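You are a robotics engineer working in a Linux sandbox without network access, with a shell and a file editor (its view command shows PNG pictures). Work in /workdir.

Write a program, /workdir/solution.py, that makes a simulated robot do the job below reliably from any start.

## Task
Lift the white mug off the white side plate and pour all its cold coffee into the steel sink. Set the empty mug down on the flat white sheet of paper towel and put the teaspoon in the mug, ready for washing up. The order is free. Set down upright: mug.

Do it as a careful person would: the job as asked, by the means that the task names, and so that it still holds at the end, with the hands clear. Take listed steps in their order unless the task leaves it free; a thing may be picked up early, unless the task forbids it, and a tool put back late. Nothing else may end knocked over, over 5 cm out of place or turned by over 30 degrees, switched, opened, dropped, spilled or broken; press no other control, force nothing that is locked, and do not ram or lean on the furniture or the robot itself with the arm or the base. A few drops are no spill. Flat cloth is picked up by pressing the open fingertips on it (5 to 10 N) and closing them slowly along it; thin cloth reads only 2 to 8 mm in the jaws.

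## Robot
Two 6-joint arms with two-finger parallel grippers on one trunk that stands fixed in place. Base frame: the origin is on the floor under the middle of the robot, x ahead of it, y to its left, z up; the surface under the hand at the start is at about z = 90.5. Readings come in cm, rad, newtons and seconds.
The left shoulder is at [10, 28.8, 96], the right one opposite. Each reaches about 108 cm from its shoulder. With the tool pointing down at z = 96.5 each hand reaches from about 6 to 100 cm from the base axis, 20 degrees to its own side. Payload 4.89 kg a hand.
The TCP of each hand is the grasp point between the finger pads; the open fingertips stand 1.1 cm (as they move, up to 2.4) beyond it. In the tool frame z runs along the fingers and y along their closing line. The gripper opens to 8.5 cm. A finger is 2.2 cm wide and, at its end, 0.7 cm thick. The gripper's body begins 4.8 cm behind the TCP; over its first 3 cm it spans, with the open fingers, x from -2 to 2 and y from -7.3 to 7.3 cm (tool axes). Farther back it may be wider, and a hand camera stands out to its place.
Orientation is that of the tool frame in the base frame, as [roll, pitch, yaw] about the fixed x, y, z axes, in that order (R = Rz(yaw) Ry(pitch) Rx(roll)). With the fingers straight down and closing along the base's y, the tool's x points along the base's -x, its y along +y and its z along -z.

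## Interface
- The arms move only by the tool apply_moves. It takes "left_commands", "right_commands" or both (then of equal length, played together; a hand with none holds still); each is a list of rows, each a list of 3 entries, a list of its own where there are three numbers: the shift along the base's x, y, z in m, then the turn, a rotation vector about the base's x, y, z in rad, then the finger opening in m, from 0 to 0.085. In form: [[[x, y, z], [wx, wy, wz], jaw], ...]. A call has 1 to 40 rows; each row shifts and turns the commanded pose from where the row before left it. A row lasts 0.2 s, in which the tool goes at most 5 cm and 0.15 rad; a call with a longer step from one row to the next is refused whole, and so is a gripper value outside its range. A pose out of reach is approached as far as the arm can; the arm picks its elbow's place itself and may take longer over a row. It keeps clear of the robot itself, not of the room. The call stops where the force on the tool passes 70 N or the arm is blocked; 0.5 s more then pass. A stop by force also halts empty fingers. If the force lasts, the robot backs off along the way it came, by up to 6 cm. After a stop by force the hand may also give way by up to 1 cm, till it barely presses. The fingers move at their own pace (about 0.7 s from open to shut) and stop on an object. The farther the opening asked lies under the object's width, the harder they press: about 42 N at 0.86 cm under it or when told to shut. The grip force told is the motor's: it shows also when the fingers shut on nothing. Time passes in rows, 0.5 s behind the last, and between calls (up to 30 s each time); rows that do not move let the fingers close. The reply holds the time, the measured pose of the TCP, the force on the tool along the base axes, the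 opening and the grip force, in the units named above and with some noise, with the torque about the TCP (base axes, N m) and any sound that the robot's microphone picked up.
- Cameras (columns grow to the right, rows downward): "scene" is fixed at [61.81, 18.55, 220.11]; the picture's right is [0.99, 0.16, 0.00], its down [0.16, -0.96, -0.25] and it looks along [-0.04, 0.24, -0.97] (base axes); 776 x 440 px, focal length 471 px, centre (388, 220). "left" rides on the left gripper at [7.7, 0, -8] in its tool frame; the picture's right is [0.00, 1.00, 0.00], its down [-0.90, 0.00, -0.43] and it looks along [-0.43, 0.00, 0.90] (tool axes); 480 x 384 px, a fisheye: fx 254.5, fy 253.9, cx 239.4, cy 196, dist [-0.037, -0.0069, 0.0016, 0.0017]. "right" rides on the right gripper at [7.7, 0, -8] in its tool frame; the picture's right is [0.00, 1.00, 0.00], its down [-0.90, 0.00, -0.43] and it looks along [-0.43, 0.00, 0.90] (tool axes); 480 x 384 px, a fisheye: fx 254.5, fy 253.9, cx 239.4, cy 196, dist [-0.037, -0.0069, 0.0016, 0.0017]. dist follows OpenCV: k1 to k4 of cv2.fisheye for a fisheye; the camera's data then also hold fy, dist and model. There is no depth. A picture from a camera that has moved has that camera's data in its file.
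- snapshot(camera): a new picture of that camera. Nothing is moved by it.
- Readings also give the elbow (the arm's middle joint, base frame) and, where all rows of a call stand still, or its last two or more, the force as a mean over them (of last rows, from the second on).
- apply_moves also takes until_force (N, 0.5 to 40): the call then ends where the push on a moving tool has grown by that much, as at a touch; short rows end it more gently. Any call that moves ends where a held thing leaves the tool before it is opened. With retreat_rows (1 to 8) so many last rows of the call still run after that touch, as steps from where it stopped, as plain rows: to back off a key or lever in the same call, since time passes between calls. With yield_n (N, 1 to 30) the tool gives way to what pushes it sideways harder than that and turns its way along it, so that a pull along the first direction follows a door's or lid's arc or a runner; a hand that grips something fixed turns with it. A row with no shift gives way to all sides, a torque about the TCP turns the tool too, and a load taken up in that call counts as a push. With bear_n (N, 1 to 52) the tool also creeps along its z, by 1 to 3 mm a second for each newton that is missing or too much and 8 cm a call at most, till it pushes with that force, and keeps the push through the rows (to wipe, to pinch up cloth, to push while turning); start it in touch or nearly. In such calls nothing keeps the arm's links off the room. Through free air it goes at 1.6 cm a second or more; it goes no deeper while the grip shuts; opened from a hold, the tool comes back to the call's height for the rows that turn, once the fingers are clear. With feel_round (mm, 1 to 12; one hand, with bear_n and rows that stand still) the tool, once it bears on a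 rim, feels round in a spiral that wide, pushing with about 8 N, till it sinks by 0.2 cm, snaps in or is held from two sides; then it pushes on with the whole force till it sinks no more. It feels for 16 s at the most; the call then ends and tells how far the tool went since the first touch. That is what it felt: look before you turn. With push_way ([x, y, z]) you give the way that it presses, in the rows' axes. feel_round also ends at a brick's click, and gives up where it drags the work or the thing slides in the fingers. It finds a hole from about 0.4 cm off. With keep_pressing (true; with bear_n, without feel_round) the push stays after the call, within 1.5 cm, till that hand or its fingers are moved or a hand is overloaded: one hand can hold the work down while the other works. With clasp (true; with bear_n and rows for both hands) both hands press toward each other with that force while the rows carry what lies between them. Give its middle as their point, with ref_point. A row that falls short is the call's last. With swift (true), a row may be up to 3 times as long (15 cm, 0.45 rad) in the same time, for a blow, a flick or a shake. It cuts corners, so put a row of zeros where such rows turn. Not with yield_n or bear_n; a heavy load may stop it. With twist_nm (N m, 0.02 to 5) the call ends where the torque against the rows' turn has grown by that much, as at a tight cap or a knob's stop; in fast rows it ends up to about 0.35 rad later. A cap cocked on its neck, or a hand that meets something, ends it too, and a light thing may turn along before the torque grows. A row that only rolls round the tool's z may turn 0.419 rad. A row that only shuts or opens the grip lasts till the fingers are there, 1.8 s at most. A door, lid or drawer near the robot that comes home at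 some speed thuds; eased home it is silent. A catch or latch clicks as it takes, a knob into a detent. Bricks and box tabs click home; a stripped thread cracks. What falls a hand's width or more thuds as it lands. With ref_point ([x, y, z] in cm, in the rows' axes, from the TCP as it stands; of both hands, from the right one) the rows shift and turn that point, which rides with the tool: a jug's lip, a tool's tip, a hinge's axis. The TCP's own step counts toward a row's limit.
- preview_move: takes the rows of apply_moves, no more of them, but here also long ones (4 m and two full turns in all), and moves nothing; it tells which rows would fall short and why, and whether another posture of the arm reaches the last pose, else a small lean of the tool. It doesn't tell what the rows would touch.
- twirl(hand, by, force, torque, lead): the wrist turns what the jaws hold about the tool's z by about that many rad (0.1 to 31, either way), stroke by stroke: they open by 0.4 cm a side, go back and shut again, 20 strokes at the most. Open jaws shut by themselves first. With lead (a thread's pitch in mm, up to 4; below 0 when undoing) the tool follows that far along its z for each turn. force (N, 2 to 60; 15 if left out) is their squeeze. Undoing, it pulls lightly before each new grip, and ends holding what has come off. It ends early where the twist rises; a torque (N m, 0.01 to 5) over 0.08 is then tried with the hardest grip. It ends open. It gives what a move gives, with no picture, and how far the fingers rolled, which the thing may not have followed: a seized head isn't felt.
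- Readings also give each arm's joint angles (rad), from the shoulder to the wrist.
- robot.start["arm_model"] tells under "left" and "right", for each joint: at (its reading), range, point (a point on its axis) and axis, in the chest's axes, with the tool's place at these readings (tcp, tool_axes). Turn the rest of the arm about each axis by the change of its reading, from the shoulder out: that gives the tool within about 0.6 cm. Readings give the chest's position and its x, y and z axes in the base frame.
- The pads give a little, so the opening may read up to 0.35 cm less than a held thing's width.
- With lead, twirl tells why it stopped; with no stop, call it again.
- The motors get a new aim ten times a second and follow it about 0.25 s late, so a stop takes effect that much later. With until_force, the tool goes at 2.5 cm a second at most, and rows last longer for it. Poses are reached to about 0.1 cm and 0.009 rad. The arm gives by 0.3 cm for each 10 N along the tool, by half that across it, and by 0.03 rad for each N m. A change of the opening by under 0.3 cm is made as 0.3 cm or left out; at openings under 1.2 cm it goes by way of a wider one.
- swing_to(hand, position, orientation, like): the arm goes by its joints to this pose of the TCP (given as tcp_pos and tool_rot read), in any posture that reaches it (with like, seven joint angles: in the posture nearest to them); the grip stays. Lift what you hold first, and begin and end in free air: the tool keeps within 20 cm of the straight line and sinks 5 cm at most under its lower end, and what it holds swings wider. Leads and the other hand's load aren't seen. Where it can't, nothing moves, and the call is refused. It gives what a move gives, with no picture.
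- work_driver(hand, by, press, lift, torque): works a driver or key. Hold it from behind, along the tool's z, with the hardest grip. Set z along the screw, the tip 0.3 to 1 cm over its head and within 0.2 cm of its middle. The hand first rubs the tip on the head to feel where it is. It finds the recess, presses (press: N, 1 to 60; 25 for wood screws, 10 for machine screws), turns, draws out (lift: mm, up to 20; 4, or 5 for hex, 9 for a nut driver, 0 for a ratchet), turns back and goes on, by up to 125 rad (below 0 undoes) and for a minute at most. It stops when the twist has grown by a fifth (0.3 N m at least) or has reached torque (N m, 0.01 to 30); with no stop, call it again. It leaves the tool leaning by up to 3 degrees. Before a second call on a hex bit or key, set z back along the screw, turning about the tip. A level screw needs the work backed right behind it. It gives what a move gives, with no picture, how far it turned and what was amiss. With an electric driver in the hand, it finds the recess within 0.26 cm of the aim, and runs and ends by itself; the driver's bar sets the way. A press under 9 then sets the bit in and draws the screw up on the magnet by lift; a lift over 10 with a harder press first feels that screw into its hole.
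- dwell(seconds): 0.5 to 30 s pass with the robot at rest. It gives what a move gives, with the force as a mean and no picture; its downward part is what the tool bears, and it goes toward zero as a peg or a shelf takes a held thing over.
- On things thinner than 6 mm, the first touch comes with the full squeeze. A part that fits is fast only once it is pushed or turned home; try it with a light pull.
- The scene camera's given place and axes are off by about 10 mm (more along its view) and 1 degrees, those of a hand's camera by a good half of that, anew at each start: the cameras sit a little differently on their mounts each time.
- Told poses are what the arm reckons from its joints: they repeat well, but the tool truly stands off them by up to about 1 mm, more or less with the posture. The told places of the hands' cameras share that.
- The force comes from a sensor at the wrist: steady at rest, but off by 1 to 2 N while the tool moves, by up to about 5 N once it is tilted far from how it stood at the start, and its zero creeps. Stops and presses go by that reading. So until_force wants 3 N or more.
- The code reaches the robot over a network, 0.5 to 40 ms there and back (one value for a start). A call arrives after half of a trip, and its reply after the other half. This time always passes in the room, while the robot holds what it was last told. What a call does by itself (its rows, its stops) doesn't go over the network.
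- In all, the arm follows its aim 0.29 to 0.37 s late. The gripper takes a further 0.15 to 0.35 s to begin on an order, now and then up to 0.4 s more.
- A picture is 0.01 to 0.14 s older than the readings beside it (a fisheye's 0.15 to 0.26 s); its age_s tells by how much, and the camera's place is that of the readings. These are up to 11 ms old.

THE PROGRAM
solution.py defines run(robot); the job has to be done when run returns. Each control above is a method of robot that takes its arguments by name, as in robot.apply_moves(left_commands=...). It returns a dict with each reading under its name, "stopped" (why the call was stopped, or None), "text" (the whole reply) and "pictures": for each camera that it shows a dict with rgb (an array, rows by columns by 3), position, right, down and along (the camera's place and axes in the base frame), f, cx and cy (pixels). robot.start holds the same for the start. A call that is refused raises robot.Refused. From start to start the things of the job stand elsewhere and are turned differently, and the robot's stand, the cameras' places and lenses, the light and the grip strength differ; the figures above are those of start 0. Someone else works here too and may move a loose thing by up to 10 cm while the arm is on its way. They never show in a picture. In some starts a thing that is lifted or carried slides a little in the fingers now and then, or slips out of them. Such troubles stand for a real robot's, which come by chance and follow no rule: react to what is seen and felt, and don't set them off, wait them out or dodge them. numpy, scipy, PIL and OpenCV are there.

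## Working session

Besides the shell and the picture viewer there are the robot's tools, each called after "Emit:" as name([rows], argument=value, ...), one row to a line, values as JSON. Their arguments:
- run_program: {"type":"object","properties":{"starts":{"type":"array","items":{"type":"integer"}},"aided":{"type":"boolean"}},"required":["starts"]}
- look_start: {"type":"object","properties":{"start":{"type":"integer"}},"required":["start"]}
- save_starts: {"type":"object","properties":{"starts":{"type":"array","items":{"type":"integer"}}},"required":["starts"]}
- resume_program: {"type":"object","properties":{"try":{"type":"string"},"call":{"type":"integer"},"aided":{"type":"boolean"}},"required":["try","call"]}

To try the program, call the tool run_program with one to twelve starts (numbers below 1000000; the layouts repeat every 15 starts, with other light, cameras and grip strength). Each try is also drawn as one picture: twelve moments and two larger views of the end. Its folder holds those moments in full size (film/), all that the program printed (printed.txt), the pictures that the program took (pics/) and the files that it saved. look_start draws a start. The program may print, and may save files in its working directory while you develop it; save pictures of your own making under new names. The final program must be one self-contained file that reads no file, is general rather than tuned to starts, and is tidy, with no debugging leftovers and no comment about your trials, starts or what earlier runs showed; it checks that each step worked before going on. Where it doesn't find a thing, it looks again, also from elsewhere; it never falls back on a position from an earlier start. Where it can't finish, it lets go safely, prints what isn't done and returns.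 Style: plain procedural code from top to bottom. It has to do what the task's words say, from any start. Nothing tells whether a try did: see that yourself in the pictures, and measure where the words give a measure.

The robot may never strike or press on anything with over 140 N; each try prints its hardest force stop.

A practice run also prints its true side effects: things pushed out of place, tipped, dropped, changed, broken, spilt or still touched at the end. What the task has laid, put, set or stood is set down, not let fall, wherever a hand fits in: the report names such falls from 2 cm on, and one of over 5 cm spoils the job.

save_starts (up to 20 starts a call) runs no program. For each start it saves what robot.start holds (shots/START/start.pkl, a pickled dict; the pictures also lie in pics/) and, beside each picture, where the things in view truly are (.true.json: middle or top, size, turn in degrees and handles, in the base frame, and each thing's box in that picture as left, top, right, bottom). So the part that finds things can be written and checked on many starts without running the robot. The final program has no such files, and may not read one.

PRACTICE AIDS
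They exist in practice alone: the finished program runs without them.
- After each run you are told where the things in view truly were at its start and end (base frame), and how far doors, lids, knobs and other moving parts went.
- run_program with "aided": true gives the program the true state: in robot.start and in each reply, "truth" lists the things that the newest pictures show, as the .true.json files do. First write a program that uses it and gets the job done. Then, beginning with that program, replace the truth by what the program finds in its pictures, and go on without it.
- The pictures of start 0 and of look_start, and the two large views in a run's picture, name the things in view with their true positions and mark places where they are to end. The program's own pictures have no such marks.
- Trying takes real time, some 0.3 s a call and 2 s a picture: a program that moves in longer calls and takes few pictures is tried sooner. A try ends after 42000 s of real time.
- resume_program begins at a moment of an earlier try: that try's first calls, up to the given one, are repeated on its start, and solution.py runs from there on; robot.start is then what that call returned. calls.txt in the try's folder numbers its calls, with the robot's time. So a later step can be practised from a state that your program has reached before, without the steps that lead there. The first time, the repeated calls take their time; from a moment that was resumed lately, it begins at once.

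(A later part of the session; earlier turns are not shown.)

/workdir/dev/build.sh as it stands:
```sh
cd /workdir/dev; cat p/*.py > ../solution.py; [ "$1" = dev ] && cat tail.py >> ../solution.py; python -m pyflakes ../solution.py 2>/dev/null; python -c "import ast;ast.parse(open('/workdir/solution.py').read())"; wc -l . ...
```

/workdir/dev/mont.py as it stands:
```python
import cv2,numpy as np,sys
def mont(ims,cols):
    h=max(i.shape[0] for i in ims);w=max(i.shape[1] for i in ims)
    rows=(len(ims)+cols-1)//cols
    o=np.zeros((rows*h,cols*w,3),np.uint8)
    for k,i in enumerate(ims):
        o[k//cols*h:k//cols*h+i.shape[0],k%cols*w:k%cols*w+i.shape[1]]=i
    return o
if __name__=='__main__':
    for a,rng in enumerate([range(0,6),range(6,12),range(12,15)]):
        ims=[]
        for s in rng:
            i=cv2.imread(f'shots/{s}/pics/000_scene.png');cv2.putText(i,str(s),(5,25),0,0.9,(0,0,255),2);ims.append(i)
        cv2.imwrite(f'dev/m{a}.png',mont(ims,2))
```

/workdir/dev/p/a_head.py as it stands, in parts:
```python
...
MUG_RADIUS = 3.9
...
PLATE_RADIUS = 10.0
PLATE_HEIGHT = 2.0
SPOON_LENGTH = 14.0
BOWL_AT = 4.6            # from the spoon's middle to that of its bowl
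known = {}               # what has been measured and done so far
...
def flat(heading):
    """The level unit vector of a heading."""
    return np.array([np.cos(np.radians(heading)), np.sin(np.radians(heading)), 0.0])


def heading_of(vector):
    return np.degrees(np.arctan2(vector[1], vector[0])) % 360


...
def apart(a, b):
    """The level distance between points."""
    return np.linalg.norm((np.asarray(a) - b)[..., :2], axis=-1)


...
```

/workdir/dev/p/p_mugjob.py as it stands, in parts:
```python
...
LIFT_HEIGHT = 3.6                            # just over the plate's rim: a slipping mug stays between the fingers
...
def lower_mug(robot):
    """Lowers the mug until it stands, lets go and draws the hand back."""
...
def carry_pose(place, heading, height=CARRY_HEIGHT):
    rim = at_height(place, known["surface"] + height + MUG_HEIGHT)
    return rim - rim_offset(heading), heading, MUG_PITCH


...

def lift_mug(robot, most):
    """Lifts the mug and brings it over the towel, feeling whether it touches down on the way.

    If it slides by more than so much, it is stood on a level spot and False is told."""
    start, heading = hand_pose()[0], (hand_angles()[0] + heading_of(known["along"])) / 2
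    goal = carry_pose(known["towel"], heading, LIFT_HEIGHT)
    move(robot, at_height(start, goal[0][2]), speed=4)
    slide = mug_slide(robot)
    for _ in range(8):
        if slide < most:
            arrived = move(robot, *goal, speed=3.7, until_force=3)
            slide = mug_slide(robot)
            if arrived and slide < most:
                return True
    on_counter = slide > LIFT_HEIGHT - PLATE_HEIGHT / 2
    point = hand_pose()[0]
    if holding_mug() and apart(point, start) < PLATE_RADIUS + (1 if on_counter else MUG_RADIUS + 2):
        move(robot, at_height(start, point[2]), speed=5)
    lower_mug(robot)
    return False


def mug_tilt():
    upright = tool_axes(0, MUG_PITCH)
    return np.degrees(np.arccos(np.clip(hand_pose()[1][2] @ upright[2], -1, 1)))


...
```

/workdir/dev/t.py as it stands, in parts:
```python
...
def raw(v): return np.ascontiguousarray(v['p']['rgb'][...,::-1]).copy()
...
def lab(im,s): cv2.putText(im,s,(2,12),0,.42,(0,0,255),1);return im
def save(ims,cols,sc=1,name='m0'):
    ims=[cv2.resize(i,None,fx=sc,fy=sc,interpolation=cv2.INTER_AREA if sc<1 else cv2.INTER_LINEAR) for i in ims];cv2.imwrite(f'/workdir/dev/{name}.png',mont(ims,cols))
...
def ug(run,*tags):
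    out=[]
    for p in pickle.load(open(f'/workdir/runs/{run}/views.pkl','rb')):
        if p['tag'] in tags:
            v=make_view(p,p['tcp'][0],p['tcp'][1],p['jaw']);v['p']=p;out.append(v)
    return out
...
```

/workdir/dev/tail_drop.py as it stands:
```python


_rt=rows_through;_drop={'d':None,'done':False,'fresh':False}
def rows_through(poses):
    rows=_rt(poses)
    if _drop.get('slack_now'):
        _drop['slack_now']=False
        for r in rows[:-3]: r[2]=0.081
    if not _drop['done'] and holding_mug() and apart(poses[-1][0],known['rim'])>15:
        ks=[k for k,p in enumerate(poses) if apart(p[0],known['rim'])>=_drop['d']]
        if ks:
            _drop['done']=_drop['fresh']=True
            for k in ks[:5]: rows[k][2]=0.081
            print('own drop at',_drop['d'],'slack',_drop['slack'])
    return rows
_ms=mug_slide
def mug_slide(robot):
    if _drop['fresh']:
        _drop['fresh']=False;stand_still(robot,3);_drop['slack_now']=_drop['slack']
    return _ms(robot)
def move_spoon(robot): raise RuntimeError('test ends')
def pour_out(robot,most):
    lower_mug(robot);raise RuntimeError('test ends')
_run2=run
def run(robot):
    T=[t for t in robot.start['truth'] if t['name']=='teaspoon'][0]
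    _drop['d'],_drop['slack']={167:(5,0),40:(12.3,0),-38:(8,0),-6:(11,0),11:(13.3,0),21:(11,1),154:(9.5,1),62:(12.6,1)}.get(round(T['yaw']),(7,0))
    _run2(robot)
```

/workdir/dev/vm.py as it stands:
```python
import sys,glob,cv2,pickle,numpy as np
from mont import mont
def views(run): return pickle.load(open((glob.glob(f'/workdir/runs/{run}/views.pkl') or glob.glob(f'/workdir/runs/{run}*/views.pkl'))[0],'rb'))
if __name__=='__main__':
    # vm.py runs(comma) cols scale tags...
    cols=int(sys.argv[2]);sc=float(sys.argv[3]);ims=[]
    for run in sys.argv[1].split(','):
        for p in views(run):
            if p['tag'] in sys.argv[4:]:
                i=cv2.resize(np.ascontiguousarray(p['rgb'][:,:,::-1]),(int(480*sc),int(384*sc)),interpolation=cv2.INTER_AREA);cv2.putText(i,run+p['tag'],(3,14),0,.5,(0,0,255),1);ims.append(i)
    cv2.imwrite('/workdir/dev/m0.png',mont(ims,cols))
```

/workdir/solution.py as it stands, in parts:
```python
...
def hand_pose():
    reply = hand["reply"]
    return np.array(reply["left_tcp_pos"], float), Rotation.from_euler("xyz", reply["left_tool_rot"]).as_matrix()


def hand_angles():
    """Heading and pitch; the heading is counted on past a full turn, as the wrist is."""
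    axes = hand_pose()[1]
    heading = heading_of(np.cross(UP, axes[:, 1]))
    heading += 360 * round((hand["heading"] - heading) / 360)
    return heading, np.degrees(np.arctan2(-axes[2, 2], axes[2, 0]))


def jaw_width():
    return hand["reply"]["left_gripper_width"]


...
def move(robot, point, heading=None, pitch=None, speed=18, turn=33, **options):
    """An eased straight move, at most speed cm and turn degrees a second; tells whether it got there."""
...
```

Emit:
run_program(starts=[27,28,29,30,32,35], aided=true)

```text
start 27: the program ran to its end; ended at 97 s after 66 calls; force stops 0; side effects: mug doesn't lie flat; picture: runs/023_start27/film.png
truly, at the start (base frame, cm): mug middle [85.7, 19.2, 96.4], turned -135.0 degrees; kitchen sink middle [45.3, 82.1, 70.8], turned -45.0 degrees; paper towel middle [70.7, 38.9, 90.5], its own corners [[68.8, 52.2, 90.5], [57.4, 37.0, 90.5], [72.6, 25.6, 90.5], [84.0, 40.8, 90.5]], 100% lying open; teaspoon middle [55.9, 38.9, 91.2], turned 40.0 degrees; copier copy key middle [41.0, -48.1, 110.2], slid to -0.0 (shut 0.0, open 0.2); copier scan key middle [37.9, -51.3, 110.2], slid to -0.0 (shut 0.0, open 0.2); copier clean key middle [40.2, -47.3, 107.0], slid to -0.0 (shut 0.0, open 0.2); copier stop key middle [37.0, -50.5, 107.0], slid to -0.0 (shut 0.0, open 0.2); copier lid middle [61.5, -56.4, 116.4], turned to -0.0 degrees (shut 0.0, open 43.0); copier ink door middle [30.9, -57.6, 100.9], turned to 0.0 degrees (shut 0.0, open 105.0); copier middle [57.2, -58.6, 101.9], turned -135.0 degrees; ink cartridge middle [35.7, -62.6, 100.3], turned -135.0 degrees; copier paper drawer middle [53.5, -54.9, 93.3], slid to 0.0 (shut 0.0, open 28.0); paper stack middle [56.6, -58.0, 92.9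], turned -135.0 degrees
truly, at the end (base frame, cm): mug middle [80.8, 29.2, 97.1], turned -94.0 degrees; kitchen sink middle [45.3, 82.1, 70.8], turned -45.0 degrees; paper towel middle [70.7, 38.9, 90.5], its own corners [[68.8, 52.2, 90.5], [57.4, 37.0, 90.5], [72.6, 25.6, 90.5], [84.0, 40.8, 90.5]], 100% lying open; teaspoon middle [55.9, 38.9, 91.2], turned 40.0 degrees; copier copy key middle [41.0, -48.1, 110.2], slid to -0.0 (shut 0.0, open 0.2); copier scan key middle [37.9, -51.3, 110.2], slid to -0.0 (shut 0.0, open 0.2); copier clean key middle [40.2, -47.3, 107.0], slid to -0.0 (shut 0.0, open 0.2); copier stop key middle [37.0, -50.5, 107.0], slid to -0.0 (shut 0.0, open 0.2); copier lid middle [61.5, -56.4, 116.4], turned to -0.0 degrees (shut 0.0, open 43.0); copier ink door middle [30.9, -57.6, 100.9], turned to 0.0 degrees (shut 0.0, open 105.0); copier middle [57.2, -58.6, 101.9], turned -135.0 degrees; ink cartridge middle [35.7, -62.6, 100.3], turned -135.0 degrees; copier paper drawer middle [53.5, -54.9, 93.3], slid to 0.0 (shut 0.0, open 28.0); tumbler middle [79.2, 63.7, 96.3], turned -135.0 degrees; dish soap middle [75.1, 84.4, 100.5], turned -45.0 degrees; paper towel roll middle [92.1, 59.6, 105.7], turned -135.0 degrees
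truly, parts that move: copier copy key slides from 0 (shut) to 2 (open) mm: -0 at the start, -0 to -0 on the way, -0 at the end; copier scan key slides from 0 (shut) to 2 (open) mm: -0 at the start, -0 to -0 on the way, -0 at the end; copier clean key slides from 0 (shut) to 2 (open) mm: -0 at the start, -0 to -0 on the way, -0 at the end; copier stop key slides from 0 (shut) to 2 (open) mm: -0 at the start, -0 to -0 on the way, -0 at the end; copier lid turns from 0 (shut) to 43 (open) degrees: -0 at the start, -0 to -0 on the way, -0 at the end; copier ink door turns from 0 (shut) to 105 (open) degrees: 0 at the start, 0 to 0 on the way, 0 at the end; copier paper drawer slides from 0 (shut) to 280 (open) mm: 0 at the start, 0 to 0 on the way, 0 at the end
own drop at 12.3 slack 0
Gave up, as no upright white mug was found. Not done: pouring the coffee out; setting the mug on the paper towel; putting the teaspoon in the mug
pictures 18 grips 1 spoon takes 0

start 28: the program ran to its end; ended at 119 s after 69 calls; force stops 0; side effects: none; picture: runs/023_start28/film.png
truly, at the start (base frame, cm): mug middle [85.7, 19.2, 96.4], turned -135.0 degrees; kitchen sink middle [45.3, 82.1, 70.8], turned -45.0 degrees; paper towel middle [70.7, 38.9, 90.5], its own corners [[68.8, 52.2, 90.5], [57.4, 37.0, 90.5], [72.6, 25.6, 90.5], [84.0, 40.8, 90.5]], 100% lying open; teaspoon middle [50.3, 34.9, 91.2], turned -38.0 degrees; copier copy key middle [41.0, -48.1, 110.2], slid to -0.0 (shut 0.0, open 0.2); copier scan key middle [37.9, -51.3, 110.2], slid to -0.0 (shut 0.0, open 0.2); copier clean key middle [40.2, -47.3, 107.0], slid to -0.0 (shut 0.0, open 0.2); copier stop key middle [37.0, -50.5, 107.0], slid to -0.0 (shut 0.0, open 0.2);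 copier lid middle [61.5, -56.4, 116.4], turned to -0.0 degrees (shut 0.0, open 43.0); copier ink door middle [30.9, -57.6, 100.9], turned to 0.0 degrees (shut 0.0, open 105.0); copier middle [57.2, -58.6, 101.9], turned -135.0 degrees; ink cartridge middle [35.7, -62.6, 100.3], turned -135.0 degrees; copier paper drawer middle [53.5, -54.9, 93.3], slid to 0.0 (shut 0.0, open 28.0); paper stack middle [56.6, -58.0, 92.9], turned -135.0 degrees
truly, at the end (base frame, cm): mug middle [71.3, 37.0, 95.8], turned -74.0 degrees; kitchen sink middle [45.3, 82.1, 70.8], turned -45.0 degrees; paper towel middle [70.7, 38.9, 90.5], its own corners [[68.9, 52.2, 90.5], [57.4, 37.0, 90.5], [72.6, 25.6, 90.5], [84.0, 40.8, 90.5]], 100% lying open; teaspoon middle [50.3, 34.9, 91.2], turned -38.0 degrees; copier copy key middle [41.0, -48.1, 110.2], slid to -0.0 (shut 0.0, open 0.2); copier scan key middle [37.9, -51.3, 110.2], slid to -0.0 (shut 0.0, open 0.2); copier clean key middle [40.2, -47.3, 107.0], slid to -0.0 (shut 0.0, open 0.2); copier stop key middle [37.0, -50.5, 107.0], slid to -0.0 (shut 0.0, open 0.2); copier lid middle [61.5, -56.4, 116.4], turned to -0.0 degrees (shut 0.0, open 43.0); copier ink door middle [30.9, -57.6, 100.9], turned to 0.0 degrees (shut 0.0, open 105.0); copier middle [57.2, -58.6, 101.9], turned -135.0 degrees; ink cartridge middle [35.7, -62.6, 100.3], turned -135.0 degrees; copier paper drawer middle [53.5, -54.9, 93.3], slid to 0.0 (shut 0.0, open 28.0); side plate middle [86.7, 20.7, 91.5], turned -133.0 degrees; paper towel roll middle [92.1, 59.6, 105.7], turned -135.0 degrees; mug middle [98.9, 39.7, 95.8], turned -45.0 degrees
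truly, parts that move: copier copy key slides from 0 (shut) to 2 (open) mm: -0 at the start, -0 to -0 on the way, -0 at the end; copier scan key slides from 0 (shut) to 2 (open) mm: -0 at the start, -0 to -0 on the way, -0 at the end; copier clean key slides from 0 (shut) to 2 (open) mm: -0 at the start, -0 to -0 on the way, -0 at the end; copier stop key slides from 0 (shut) to 2 (open) mm: -0 at the start, -0 to -0 on the way, -0 at the end; copier lid turns from 0 (shut) to 43 (open) degrees: -0 at the start, -0 to -0 on the way, -0 at the end; copier ink door turns from 0 (shut) to 105 (open) degrees: 0 at the start, 0 to 0 on the way, 0 at the end; copier paper drawer slides from 0 (shut) to 280 (open) mm: 0 at the start, 0 to 0 on the way, 0 at the end
own drop at 8 slack 0
Gave up, as test ends. Not done: pouring the coffee out; setting the mug on the paper towel; putting the teaspoon in the mug
pictures 19 grips 2 spoon takes 0

start 29: the program ran to its end; ended at 117 s after 70 calls; force stops 0; side effects: none; picture: runs/023_start29/film.png
truly, at the start (base frame, cm): mug middle [89.2, 15.7, 96.4], turned -135.0 degrees; kitchen sink middle [48.9, 78.6, 70.8], turned -45.0 degrees; paper towel middle [74.2, 35.4, 90.5], its own corners [[72.4, 48.7, 90.5], [60.9, 33.5, 90.5], [76.1, 22.1, 90.5], [87.5, 37.2, 90.5]], 100% lying open; teaspoon middle [61.7, 25.6, 91.2], turned -6.0 degrees
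truly, at the end (base frame, cm): mug middle [74.5, 33.2, 95.8], turned -81.0 degrees; kitchen sink middle [48.9, 78.6, 70.8], turned -45.0 degrees; paper towel middle [74.2, 35.3, 90.5], its own corners [[72.4, 48.6, 90.5], [60.9, 33.5, 90.5], [76.1, 22.0, 90.5], [87.6, 37.2, 90.5]], 100% lying open; teaspoon middle [61.7, 25.6, 91.2], turned -6.0 degrees; side plate middle [90.4, 16.6, 91.5], turned -139.0 degrees; paper towel roll middle [95.6, 56.0, 105.7], turned -135.0 degrees; mug middle [102.4, 36.2, 95.8], turned -45.0 degrees; paper towel stand middle [95.6, 56.0, 108.8], turned -135.0 degrees; tumbler middle [82.7, 60.1, 96.3], turned -135.0 degrees; sweetener box middle [112.4, 27.6, 94.0], turned -105.0 degrees
truly, parts that move: dispenser spigot lever turns from 0 (shut) to 50 (open) degrees: 0 at the start, 0 to 0 on the way, 0 at the end; pod coffee maker lid turns from 0 (shut) to 80 (open) degrees: -0 at the start, -0 to -0 on the way, -0 at the end
own drop at 11 slack 0
Gave up, as test ends. Not done: pouring the coffee out; setting the mug on the paper towel; putting the teaspoon in the mug
pictures 19 grips 2 spoon takes 0

start 30: the program ran to its end; ended at 105 s after 64 calls; force stops 0; side effects: none; picture: runs/023_start30/film.png
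truly, at the start (base frame, cm): mug middle [85.7, 19.2, 96.4], turned -135.0 degrees; kitchen sink middle [45.3, 82.1, 70.8], turned -45.0 degrees; paper towel middle [70.7, 38.9, 90.5], its own corners [[68.8, 52.2, 90.5], [57.4, 37.0, 90.5], [72.6, 25.6, 90.5], [84.0, 40.8, 90.5]], 100% lying open; teaspoon middle [50.8, 40.7, 91.2], turned 11.0 degrees; copier copy key middle [41.0, -48.1, 110.2], slid to -0.0 (shut 0.0, open 0.2); copier scan key middle [37.9, -51.3, 110.2], slid to -0.0 (shut 0.0, open 0.2); copier clean key middle [40.2, -47.3, 107.0], slid to -0.0 (shut 0.0, open 0.2); copier stop key middle [37.0, -50.5, 107.0], slid to -0.0 (shut 0.0, open 0.2); copier lid middle [61.5, -56.4, 116.4], turned to -0.0 degrees (shut 0.0, open 43.0); copier ink door middle [30.9, -57.6, 100.9], turned to 0.0 degrees (shut 0.0, open 105.0); copier middle [57.2, -58.6, 101.9], turned -135.0 degrees; ink cartridge middle [35.7, -62.6, 100.3], turned -135.0 degrees; copier paper drawer middle [53.5, -54.9, 93.3], slid to 0.0 (shut 0.0, open 28.0); paper stack middle [56.6, -58.0, 92.9], turned -135.0 degrees
truly, at the end (base frame, cm): mug middle [71.1, 37.0, 95.8], turned -84.0 degrees; kitchen sink middle [45.3, 82.1, 70.8], turned -45.0 degrees; paper towel middle [70.7, 38.9, 90.5], its own corners [[68.9, 52.2, 90.5], [57.4, 37.1, 90.5], [72.5, 25.6, 90.5], [84.0, 40.8, 90.5]], 100% lying open; teaspoon middle [50.8, 40.7, 91.2], turned 11.0 degrees; copier copy key middle [41.0, -48.1, 110.2], slid to -0.0 (shut 0.0, open 0.2); copier scan key middle [37.9, -51.3, 110.2], slid to -0.0 (shut 0.0, open 0.2); copier clean key middle [40.2, -47.3, 107.0], slid to -0.0 (shut 0.0, open 0.2); copier stop key middle [37.0, -50.5, 107.0], slid to -0.0 (shut 0.0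, open 0.2); copier lid middle [61.5, -56.4, 116.4], turned to -0.0 degrees (shut 0.0, open 43.0); copier ink door middle [30.9, -57.6, 100.9], turned to 0.0 degrees (shut 0.0, open 105.0); copier middle [57.2, -58.6, 101.9], turned -135.0 degrees; side plate middle [87.2, 20.2, 91.5], turned -136.0 degrees; ink cartridge middle [35.7, -62.6, 100.3], turned -135.0 degrees; paper towel roll middle [92.1, 59.6, 105.7], turned -135.0 degrees; mug middle [98.9, 39.7, 95.8], turned -45.0 degrees; paper towel stand middle [92.1, 59.6, 108.8], turned -135.0 degrees
truly, parts that move: copier copy key slides from 0 (shut) to 2 (open) mm: -0 at the start, -0 to -0 on the way, -0 at the end; copier scan key slides from 0 (shut) to 2 (open) mm: -0 at the start, -0 to -0 on the way, -0 at the end; copier clean key slides from 0 (shut) to 2 (open) mm: -0 at the start, -0 to -0 on the way, -0 at the end; copier stop key slides from 0 (shut) to 2 (open) mm: -0 at the start, -0 to -0 on the way, -0 at the end; copier lid turns from 0 (shut) to 43 (open) degrees: -0 at the start, -0 to -0 on the way, -0 at the end; copier ink door turns from 0 (shut) to 105 (open) degrees: 0 at the start, 0 to 0 on the way, 0 at the end; copier paper drawer slides from 0 (shut) to 280 (open) mm: 0 at the start, 0 to 0 on the way, 0 at the end
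own drop at 13.3 slack 0
Gave up, as test ends. Not done: pouring the coffee out; setting the mug on the paper towel; putting the teaspoon in the mug
pictures 18 grips 2 spoon takes 0

start 32: the program ran to its end; ended at 98 s after 72 calls; force stops 0; side effects: mug doesn't lie flat; picture: runs/023_start32/film.png
truly, at the start (base frame, cm): mug middle [82.1, 22.7, 96.4], turned -135.0 degrees; kitchen sink middle [41.8, 85.6, 70.8], turned -45.0 degrees; paper towel middle [67.2, 42.4, 90.5], its own corners [[65.3, 55.7, 90.5], [53.9, 40.6, 90.5], [69.0, 29.1, 90.5], [80.5, 44.3, 90.5]], 100% lying open; teaspoon middle [52.3, 42.6, 91.2], turned 21.0 degrees; copier copy key middle [37.5, -44.6, 110.2], slid to -0.0 (shut 0.0, open 0.2); copier scan key middle [34.3, -47.7, 110.2], slid to -0.0 (shut 0.0, open 0.2); copier clean key middle [36.7, -43.7, 107.0], slid to -0.0 (shut 0.0, open 0.2); copier stop key middle [33.5, -46.9, 107.0], slid to -0.0 (shut 0.0, open 0.2); copier ink door middle [27.3, -54.1, 100.9], turned to 0.0 degrees (shut 0.0, open 105.0); ink cartridge middle [32.2, -59.0, 100.3], turned -135.0 degrees; copier lid middle [58.0, -52.9, 116.4], turned to -0.0 degrees (shut 0.0, open 43.0); copier middle [53.6, -55.0, 101.9], turned -135.0 degrees; copier paper drawer middle [50.0, -51.4, 93.3], slid to 0.0 (shut 0.0, open 28.0); paper stack middle [53.0, -54.4, 92.9], turned -135.0 degrees
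truly, at the end (base frame, cm): mug middle [74.3, 32.8, 97.0], turned -114.0 degrees; kitchen sink middle [41.8, 85.6, 70.8], turned -45.0 degrees; paper towel middle [67.2, 42.4, 90.5], its own corners [[65.3, 55.7, 90.5], [53.9, 40.6, 90.5], [69.0, 29.1, 90.5], [80.5, 44.3, 90.5]], 100% lying open; teaspoon middle [52.3, 42.6, 91.2], turned 21.0 degrees; copier copy key middle [37.5, -44.6, 110.2], slid to -0.0 (shut 0.0, open 0.2); copier scan key middle [34.3, -47.7, 110.2], slid to -0.0 (shut 0.0, open 0.2); copier clean key middle [36.7, -43.7, 107.0], slid to -0.0 (shut 0.0, open 0.2); copier stop key middle [33.5, -46.9, 107.0], slid to -0.0 (shut 0.0, open 0.2); copier ink door middle [27.3, -54.1, 100.9], turned to 0.0 degrees (shut 0.0, open 105.0); ink cartridge middle [32.2, -59.0, 100.3], turned -135.0 degrees; copier lid middle [58.0, -52.9, 116.4], turned to -0.0 degrees (shut 0.0, open 43.0); copier middle [53.6, -55.0, 101.9], turned -135.0 degrees; copier paper drawer middle [50.0, -51.4, 93.3], slid to 0.0 (shut 0.0, open 28.0)
truly, parts that move: copier copy key slides from 0 (shut) to 2 (open) mm: -0 at the start, -0 to -0 on the way, -0 at the end; copier scan key slides from 0 (shut) to 2 (open) mm: -0 at the start, -0 to -0 on the way, -0 at the end; copier clean key slides from 0 (shut) to 2 (open) mm: -0 at the start, -0 to -0 on the way, -0 at the end; copier stop key slides from 0 (shut) to 2 (open) mm: -0 at the start, -0 to -0 on the way, -0 at the end; copier ink door turns from 0 (shut) to 105 (open) degrees: 0 at the start, 0 to 0 on the way, 0 at the end; copier lid turns from 0 (shut) to 43 (open) degrees: -0 at the start, -0 to -0 on the way, -0 at the end; copier paper drawer slides from 0 (shut) to 280 (open) mm: 0 at the start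, 0 to 0 on the way, 0 at the end; pod coffee maker lid turns from 0 (shut) to 80 (open) degrees: -0 at the start, -0 to -0 on the way, -0 at the end
own drop at 11 slack 1
Gave up, as no upright white mug was found. Not done: pouring the coffee out; setting the mug on the paper towel; putting the teaspoon in the mug
pictures 20 grips 1 spoon takes 0

start 35: the program ran to its end; ended at 103 s after 75 calls; force stops 0; side effects: mug doesn't lie flat; picture: runs/023_start35/film.png
truly, at the start (base frame, cm): mug middle [82.1, 22.7, 96.4], turned -135.0 degrees; kitchen sink middle [41.8, 85.6, 70.8], turned -45.0 degrees; paper towel middle [67.2, 42.4, 90.5], its own corners [[65.3, 55.7, 90.5], [53.9, 40.6, 90.5], [69.0, 29.1, 90.5], [80.5, 44.3, 90.5]], 100% lying open; teaspoon middle [52.7, 41.2, 91.2], turned 62.0 degrees; copier copy key middle [37.5, -44.6, 110.2], slid to -0.0 (shut 0.0, open 0.2); copier scan key middle [34.3, -47.7, 110.2], slid to -0.0 (shut 0.0, open 0.2); copier clean key middle [36.7, -43.7, 107.0], slid to -0.0 (shut 0.0, open 0.2); copier lid middle [58.0, -52.9, 116.4], turned to -0.0 degrees (shut 0.0, open 43.0); copier stop key middle [33.5, -46.9, 107.0], slid to -0.0 (shut 0.0, open 0.2); copier middle [53.6, -55.0, 101.9], turned -135.0 degrees; copier ink door middle [27.3, -54.1, 100.9], turned to 0.0 degrees (shut 0.0, open 105.0); ink cartridge middle [32.2, -59.0, 100.3], turned -135.0 degrees; copier paper drawer middle [50.0, -51.4, 93.3], slid to 0.0 (shut 0.0, open 28.0); paper stack middle [53.0, -54.4, 92.9], turned -135.0 degrees
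truly, at the end (base frame, cm): mug middle [75.2, 33.0, 97.2], turned -96.0 degrees; kitchen sink middle [41.8, 85.6, 70.8], turned -45.0 degrees; paper towel middle [67.2, 42.4, 90.5], its own corners [[65.3, 55.7, 90.5], [53.9, 40.6, 90.5], [69.0, 29.1, 90.5], [80.5, 44.3, 90.5]], 100% lying open; teaspoon middle [52.7, 41.2, 91.2], turned 62.0 degrees; copier copy key middle [37.5, -44.6, 110.2], slid to -0.0 (shut 0.0, open 0.2); copier scan key middle [34.3, -47.7, 110.2], slid to -0.0 (shut 0.0, open 0.2); copier clean key middle [36.7, -43.7, 107.0], slid to -0.0 (shut 0.0, open 0.2); copier lid middle [58.0, -52.9, 116.4], turned to -0.0 degrees (shut 0.0, open 43.0); copier stop key middle [33.5, -46.9, 107.0], slid to -0.0 (shut 0.0, open 0.2); copier middle [53.6, -55.0, 101.9], turned -135.0 degrees; copier ink door middle [27.3, -54.1, 100.9], turned to 0.0 degrees (shut 0.0, open 105.0); ink cartridge middle [32.2, -59.0, 100.3], turned -135.0 degrees; copier paper drawer middle [50.0, -51.4, 93.3], slid to 0.0 (shut 0.0, open 28.0); tumbler middle [75.6, 67.2, 96.3], turned -135.0 degrees; paper stack middle [53.0, -54.4, 92.9], turned -135.0 degrees; dish soap middle [71.6, 87.9, 100.5], turned -45.0 degrees
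truly, parts that move: copier copy key slides from 0 (shut) to 2 (open) mm: -0 at the start, -0 to -0 on the way, -0 at the end; copier scan key slides from 0 (shut) to 2 (open) mm: -0 at the start, -0 to -0 on the way, -0 at the end; copier clean key slides from 0 (shut) to 2 (open) mm: -0 at the start, -0 to -0 on the way, -0 at the end; copier lid turns from 0 (shut) to 43 (open) degrees: -0 at the start, -0 to -0 on the way, -0 at the end; copier stop key slides from 0 (shut) to 2 (open) mm: -0 at the start, -0 to -0 on the way, -0 at the end; copier ink door turns from 0 (shut) to 105 (open) degrees: 0 at the start, 0 to 0 on the way, 0 at the end; copier paper drawer slides from 0 (shut) to 280 (open) mm: 0 at the start, 0 to 0 on the way, 0 at the end; pod coffee maker lid turns from 0 (shut) to 80 (open) degrees: -0 at the start, -0 to -0 on the way, -0 at the end
own drop at 12.6 slack 1
Gave up, as no upright white mug was found. Not done: pouring the coffee out; setting the mug on the paper towel; putting the teaspoon in the mug
pictures 21 grips 1 spoon takes 0
```

```bash
cd /workdir && cp dev/sol_v3b.py solution.py; for s in 27 28 29 30 32 35; do echo == $s; grep -E "STOP|grip_mug|lift_mug|mug_slide|locate_mug|set_jaw" runs/023_start$s/log.txt | sed -n '4,10p' | cut -c1-135; done; cd dev; cat > s5.py <<'EOF'
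exec(open('t.py').read())
ims=[]
for s in (27,32,35,29):
    L=[l.split()[1] for l in open(f'/workdir/runs/023_start{s}/log.txt') if 'mug_slide' in l][1];n=int(L[1:])
    ims+=[lab(raw(v),f'{s} '+v['p']['tag']) for v in ug(f'023_start{s}',L,'p%d'%(n+1))]
save(ims,4,0.7)
EOF
python s5.py
```

```text
== 27
  52.6 p10  mug_slide -> 0.02   tcp [86.88, 20.43, 101.97] w 7.76 g 25.5 F [2.2, -1.6, -3.1]
  59.8     STOP stopped in row 27 (left hand): the force on the tool changed [78.67, 29.8, 102.07] []
  62.1 p10  mug_slide -> inf   tcp [78.55, 29.64, 102.53] w 6.72 g 25.3 F [-0.3, -3.5, 10.8]
  65.2 p10   set_jaw -> None   tcp [78.48, 29.56, 102.73] w 8.52 g 0.1 F [1.0, -2.5, 1.3]
  69.0 p10 lift_mug -> False   tcp [76.63, 25.14, 107.01] w 8.52 g 0.0 F [0.6, -2.1, 0.7]
== 28
  55.2 p11  mug_slide -> 0.06   tcp [86.9, 20.39, 101.96] w 7.72 g 34.8 F [-0.8, -1.1, -5.2]
  60.6     STOP stopped in row 21 (left hand): the force on the tool changed [81.53, 26.34, 101.93] []
  63.4 p12  mug_slide -> 2.80   tcp [81.63, 26.36, 102.04] w 7.85 g 35.4 F [0.7, -0.4, 2.1]
  68.2     STOP stopped in row 5 (left hand): the force on the tool changed  [86.82, 20.42, 102.05] []
  69.9 p12   set_jaw -> None   tcp [86.81, 20.43, 102.05] w 8.53 g 0.0 F [-1.2, -0.1, -0.7]
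  73.7 p12 lift_mug -> False   tcp [84.31, 16.08, 106.81] w 8.53 g 0.1 F [-0.4, -0.4, -0.8]
  76.3 p13 locate_mug -> view rim [85.92 20.06 101.54] h 254.8131612258564 e False
== 29
  51.1 p10  mug_slide -> 0.04   tcp [90.39, 16.77, 102.01] w 7.78 g 31.5 F [-0.5, 0.4, -3.9]
  57.5     STOP stopped in row 25 (left hand): the force on the tool changed [83.17, 24.93, 102.02] []
  60.0 p11  mug_slide -> 3.10   tcp [83.17, 24.88, 102.09] w 7.85 g 31.6 F [-1.3, 1.4, 3.1]
  66.8     STOP stopped in row 6 (left hand): the force on the tool changed  [90.44, 16.92, 101.89] []
  69.3 p11   set_jaw -> None   tcp [90.45, 16.82, 101.8] w 8.53 g 0.1 F [0.0, 1.2, -0.1]
  73.0 p11 lift_mug -> False   tcp [88.27, 12.33, 106.99] w 8.53 g 0.1 F [-0.4, 1.1, 0.0]
  74.0     STOP  [88.36, 12.75, 108.21] ['left hand out of reach, approached as far as the arm can: row 2 (row 2: joint 3 at its end']
== 30
  51.1 p10  mug_slide -> 0.02   tcp [86.92, 20.42, 102.0] w 7.77 g 41.1 F [-1.8, 2.1, -5.6]
  58.4     STOP stopped in row 27 (left hand): the force on the tool changed [78.3, 30.07, 102.13] []
  60.9 p11  mug_slide -> 3.49   tcp [78.32, 30.0, 102.06] w 7.8 g 40.8 F [-4.1, 2.9, -0.1]
  62.4     STOP stopped in row 4 (left hand): the force on the tool changed  [78.32, 30.01, 102.02] []
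  64.0 p11   set_jaw -> None   tcp [78.32, 30.01, 102.02] w 8.53 g 0.1 F [-2.2, 0.8, -0.9]
  67.7 p11 lift_mug -> False   tcp [76.35, 25.4, 106.98] w 8.53 g 0.1 F [-2.3, 2.1, -1.3]
  70.2 p12 locate_mug -> view rim [78.51 30.79 101.01] h 259.2337173482889 e False
== 32
  53.4 p11  mug_slide -> 0.12   tcp [83.21, 23.83, 101.8] w 7.72 g 25.0 F [-0.1, 0.9, -4.4]
  60.0     STOP stopped in row 25 (left hand): the force on the tool changed [75.77, 32.25, 101.78] []
  62.4 p12  mug_slide -> 3.60   tcp [75.76, 32.24, 101.92] w 7.8 g 25.0 F [-0.5, 1.0, 1.7]
  64.4     STOP stopped in row 7 (left hand): the force on the tool changed  [75.77, 32.18, 101.33] []
  65.7 p12   set_jaw -> None   tcp [75.76, 32.19, 101.33] w 8.52 g 0.1 F [-1.2, 0.6, -1.1]
  69.4 p12 lift_mug -> False   tcp [73.76, 27.64, 106.82] w 8.52 g 0.1 F [0.0, 0.3, -1.4]
  88.4     STOP  [83.1, 9.23, 111.19] ['left hand out of reach, approached as far as the arm can: row 10 (row 10: joint 3 at its e']
== 35
  52.6 p11  mug_slide -> 0.04   tcp [83.28, 23.87, 101.95] w 7.72 g 40.5 F [-0.7, 0.1, -4.0]
  59.7     STOP stopped in row 27 (left hand): the force on the tool changed [75.21, 33.09, 101.89] []
  62.5 p12  mug_slide -> 3.08   tcp [75.15, 33.04, 101.95] w 7.75 g 40.9 F [-1.3, 1.6, 1.8]
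  66.4     STOP stopped in row 16 (left hand): the force on the tool changed [75.14, 33.07, 98.37] []
  67.9 p12   set_jaw -> None   tcp [75.12, 33.07, 98.42] w 8.53 g 0.4 F [-1.5, 1.4, 1.2]
  71.9 p12 lift_mug -> False   tcp [73.25, 28.46, 106.85] w 8.53 g 0.0 F [-0.7, 1.7, 1.5]
  90.8     STOP  [83.7, 11.02, 111.35] ['left hand out of reach, approached as far as the arm can: row 9 (row 9: joint 3 at its end']
```

View /workdir/dev/m0.png

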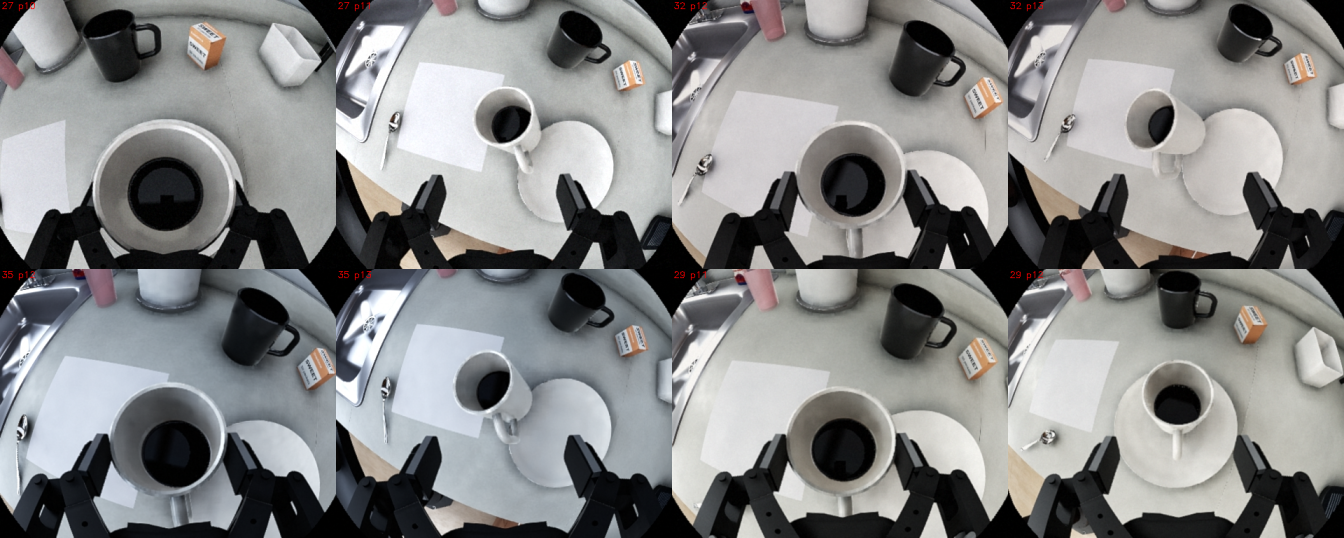

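```bash
cd /workdir/dev && python - <<'EOF'
f='p/p_mugjob.py'
s=open(f).read();a=s.index('def lift_mug');b=s.index('def mug_tilt')
s=s[:a]+'''def lift_mug(robot, most):
    """Lifts the mug and brings it over the towel, feeling whether it touches down on the way.

    If it slides by more than so much, it is stood down clear of the plate's rim and False is told."""
    start, heading = hand_pose()[0], hand_angles()[0]
    goal = carry_pose(known["towel"], (heading + heading_of(known["along"])) / 2, LIFT_HEIGHT)
    start[2] = goal[0][2]
    move(robot, start, speed=4)
    slide = mug_slide(robot)
    for _ in range(8):
        if slide < most:
            arrived = move(robot, *goal, speed=3.7, until_force=3)
            slide = mug_slide(robot)
            if arrived and slide < most:
                return True
    way, past_rim = apart(hand_pose()[0], start), PLATE_RADIUS + MUG_RADIUS + 1.6
    if jaw_width() > MUG_RADIUS and way < PLATE_RADIUS:
        move(robot, start, heading, speed=5)
    elif jaw_width() > MUG_RADIUS and way < past_rim:
        move(robot, start + past_rim * flat(heading_of(goal[0] - start)), speed=4)
    lower_mug(robot)
    return False


'''+s[b:];open(f,'w').write(s)
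s=open('p/a_head.py').read().replace('PLATE_HEIGHT = 2.0\n','');open('p/a_head.py','w').write(s)
s=open('tail_drop.py').read().replace("{167:(5,0),40:(12.3,0),-38:(8,0),-6:(11,0),11:(13.3,0),21:(11,1),154:(9.5,1),62:(12.6,1)}","{167:(5,1),40:(12.3,0),-38:(9.3,0),-6:(10.2,0),11:(13.3,0),21:(11,1),154:(9,1),62:(12.6,1)}");open('tail_drop.py','w').write(s)
EOF
bash build.sh dev && cat tail_drop.py >> ../solution.py
```

```text
1035 ../solution.py
```

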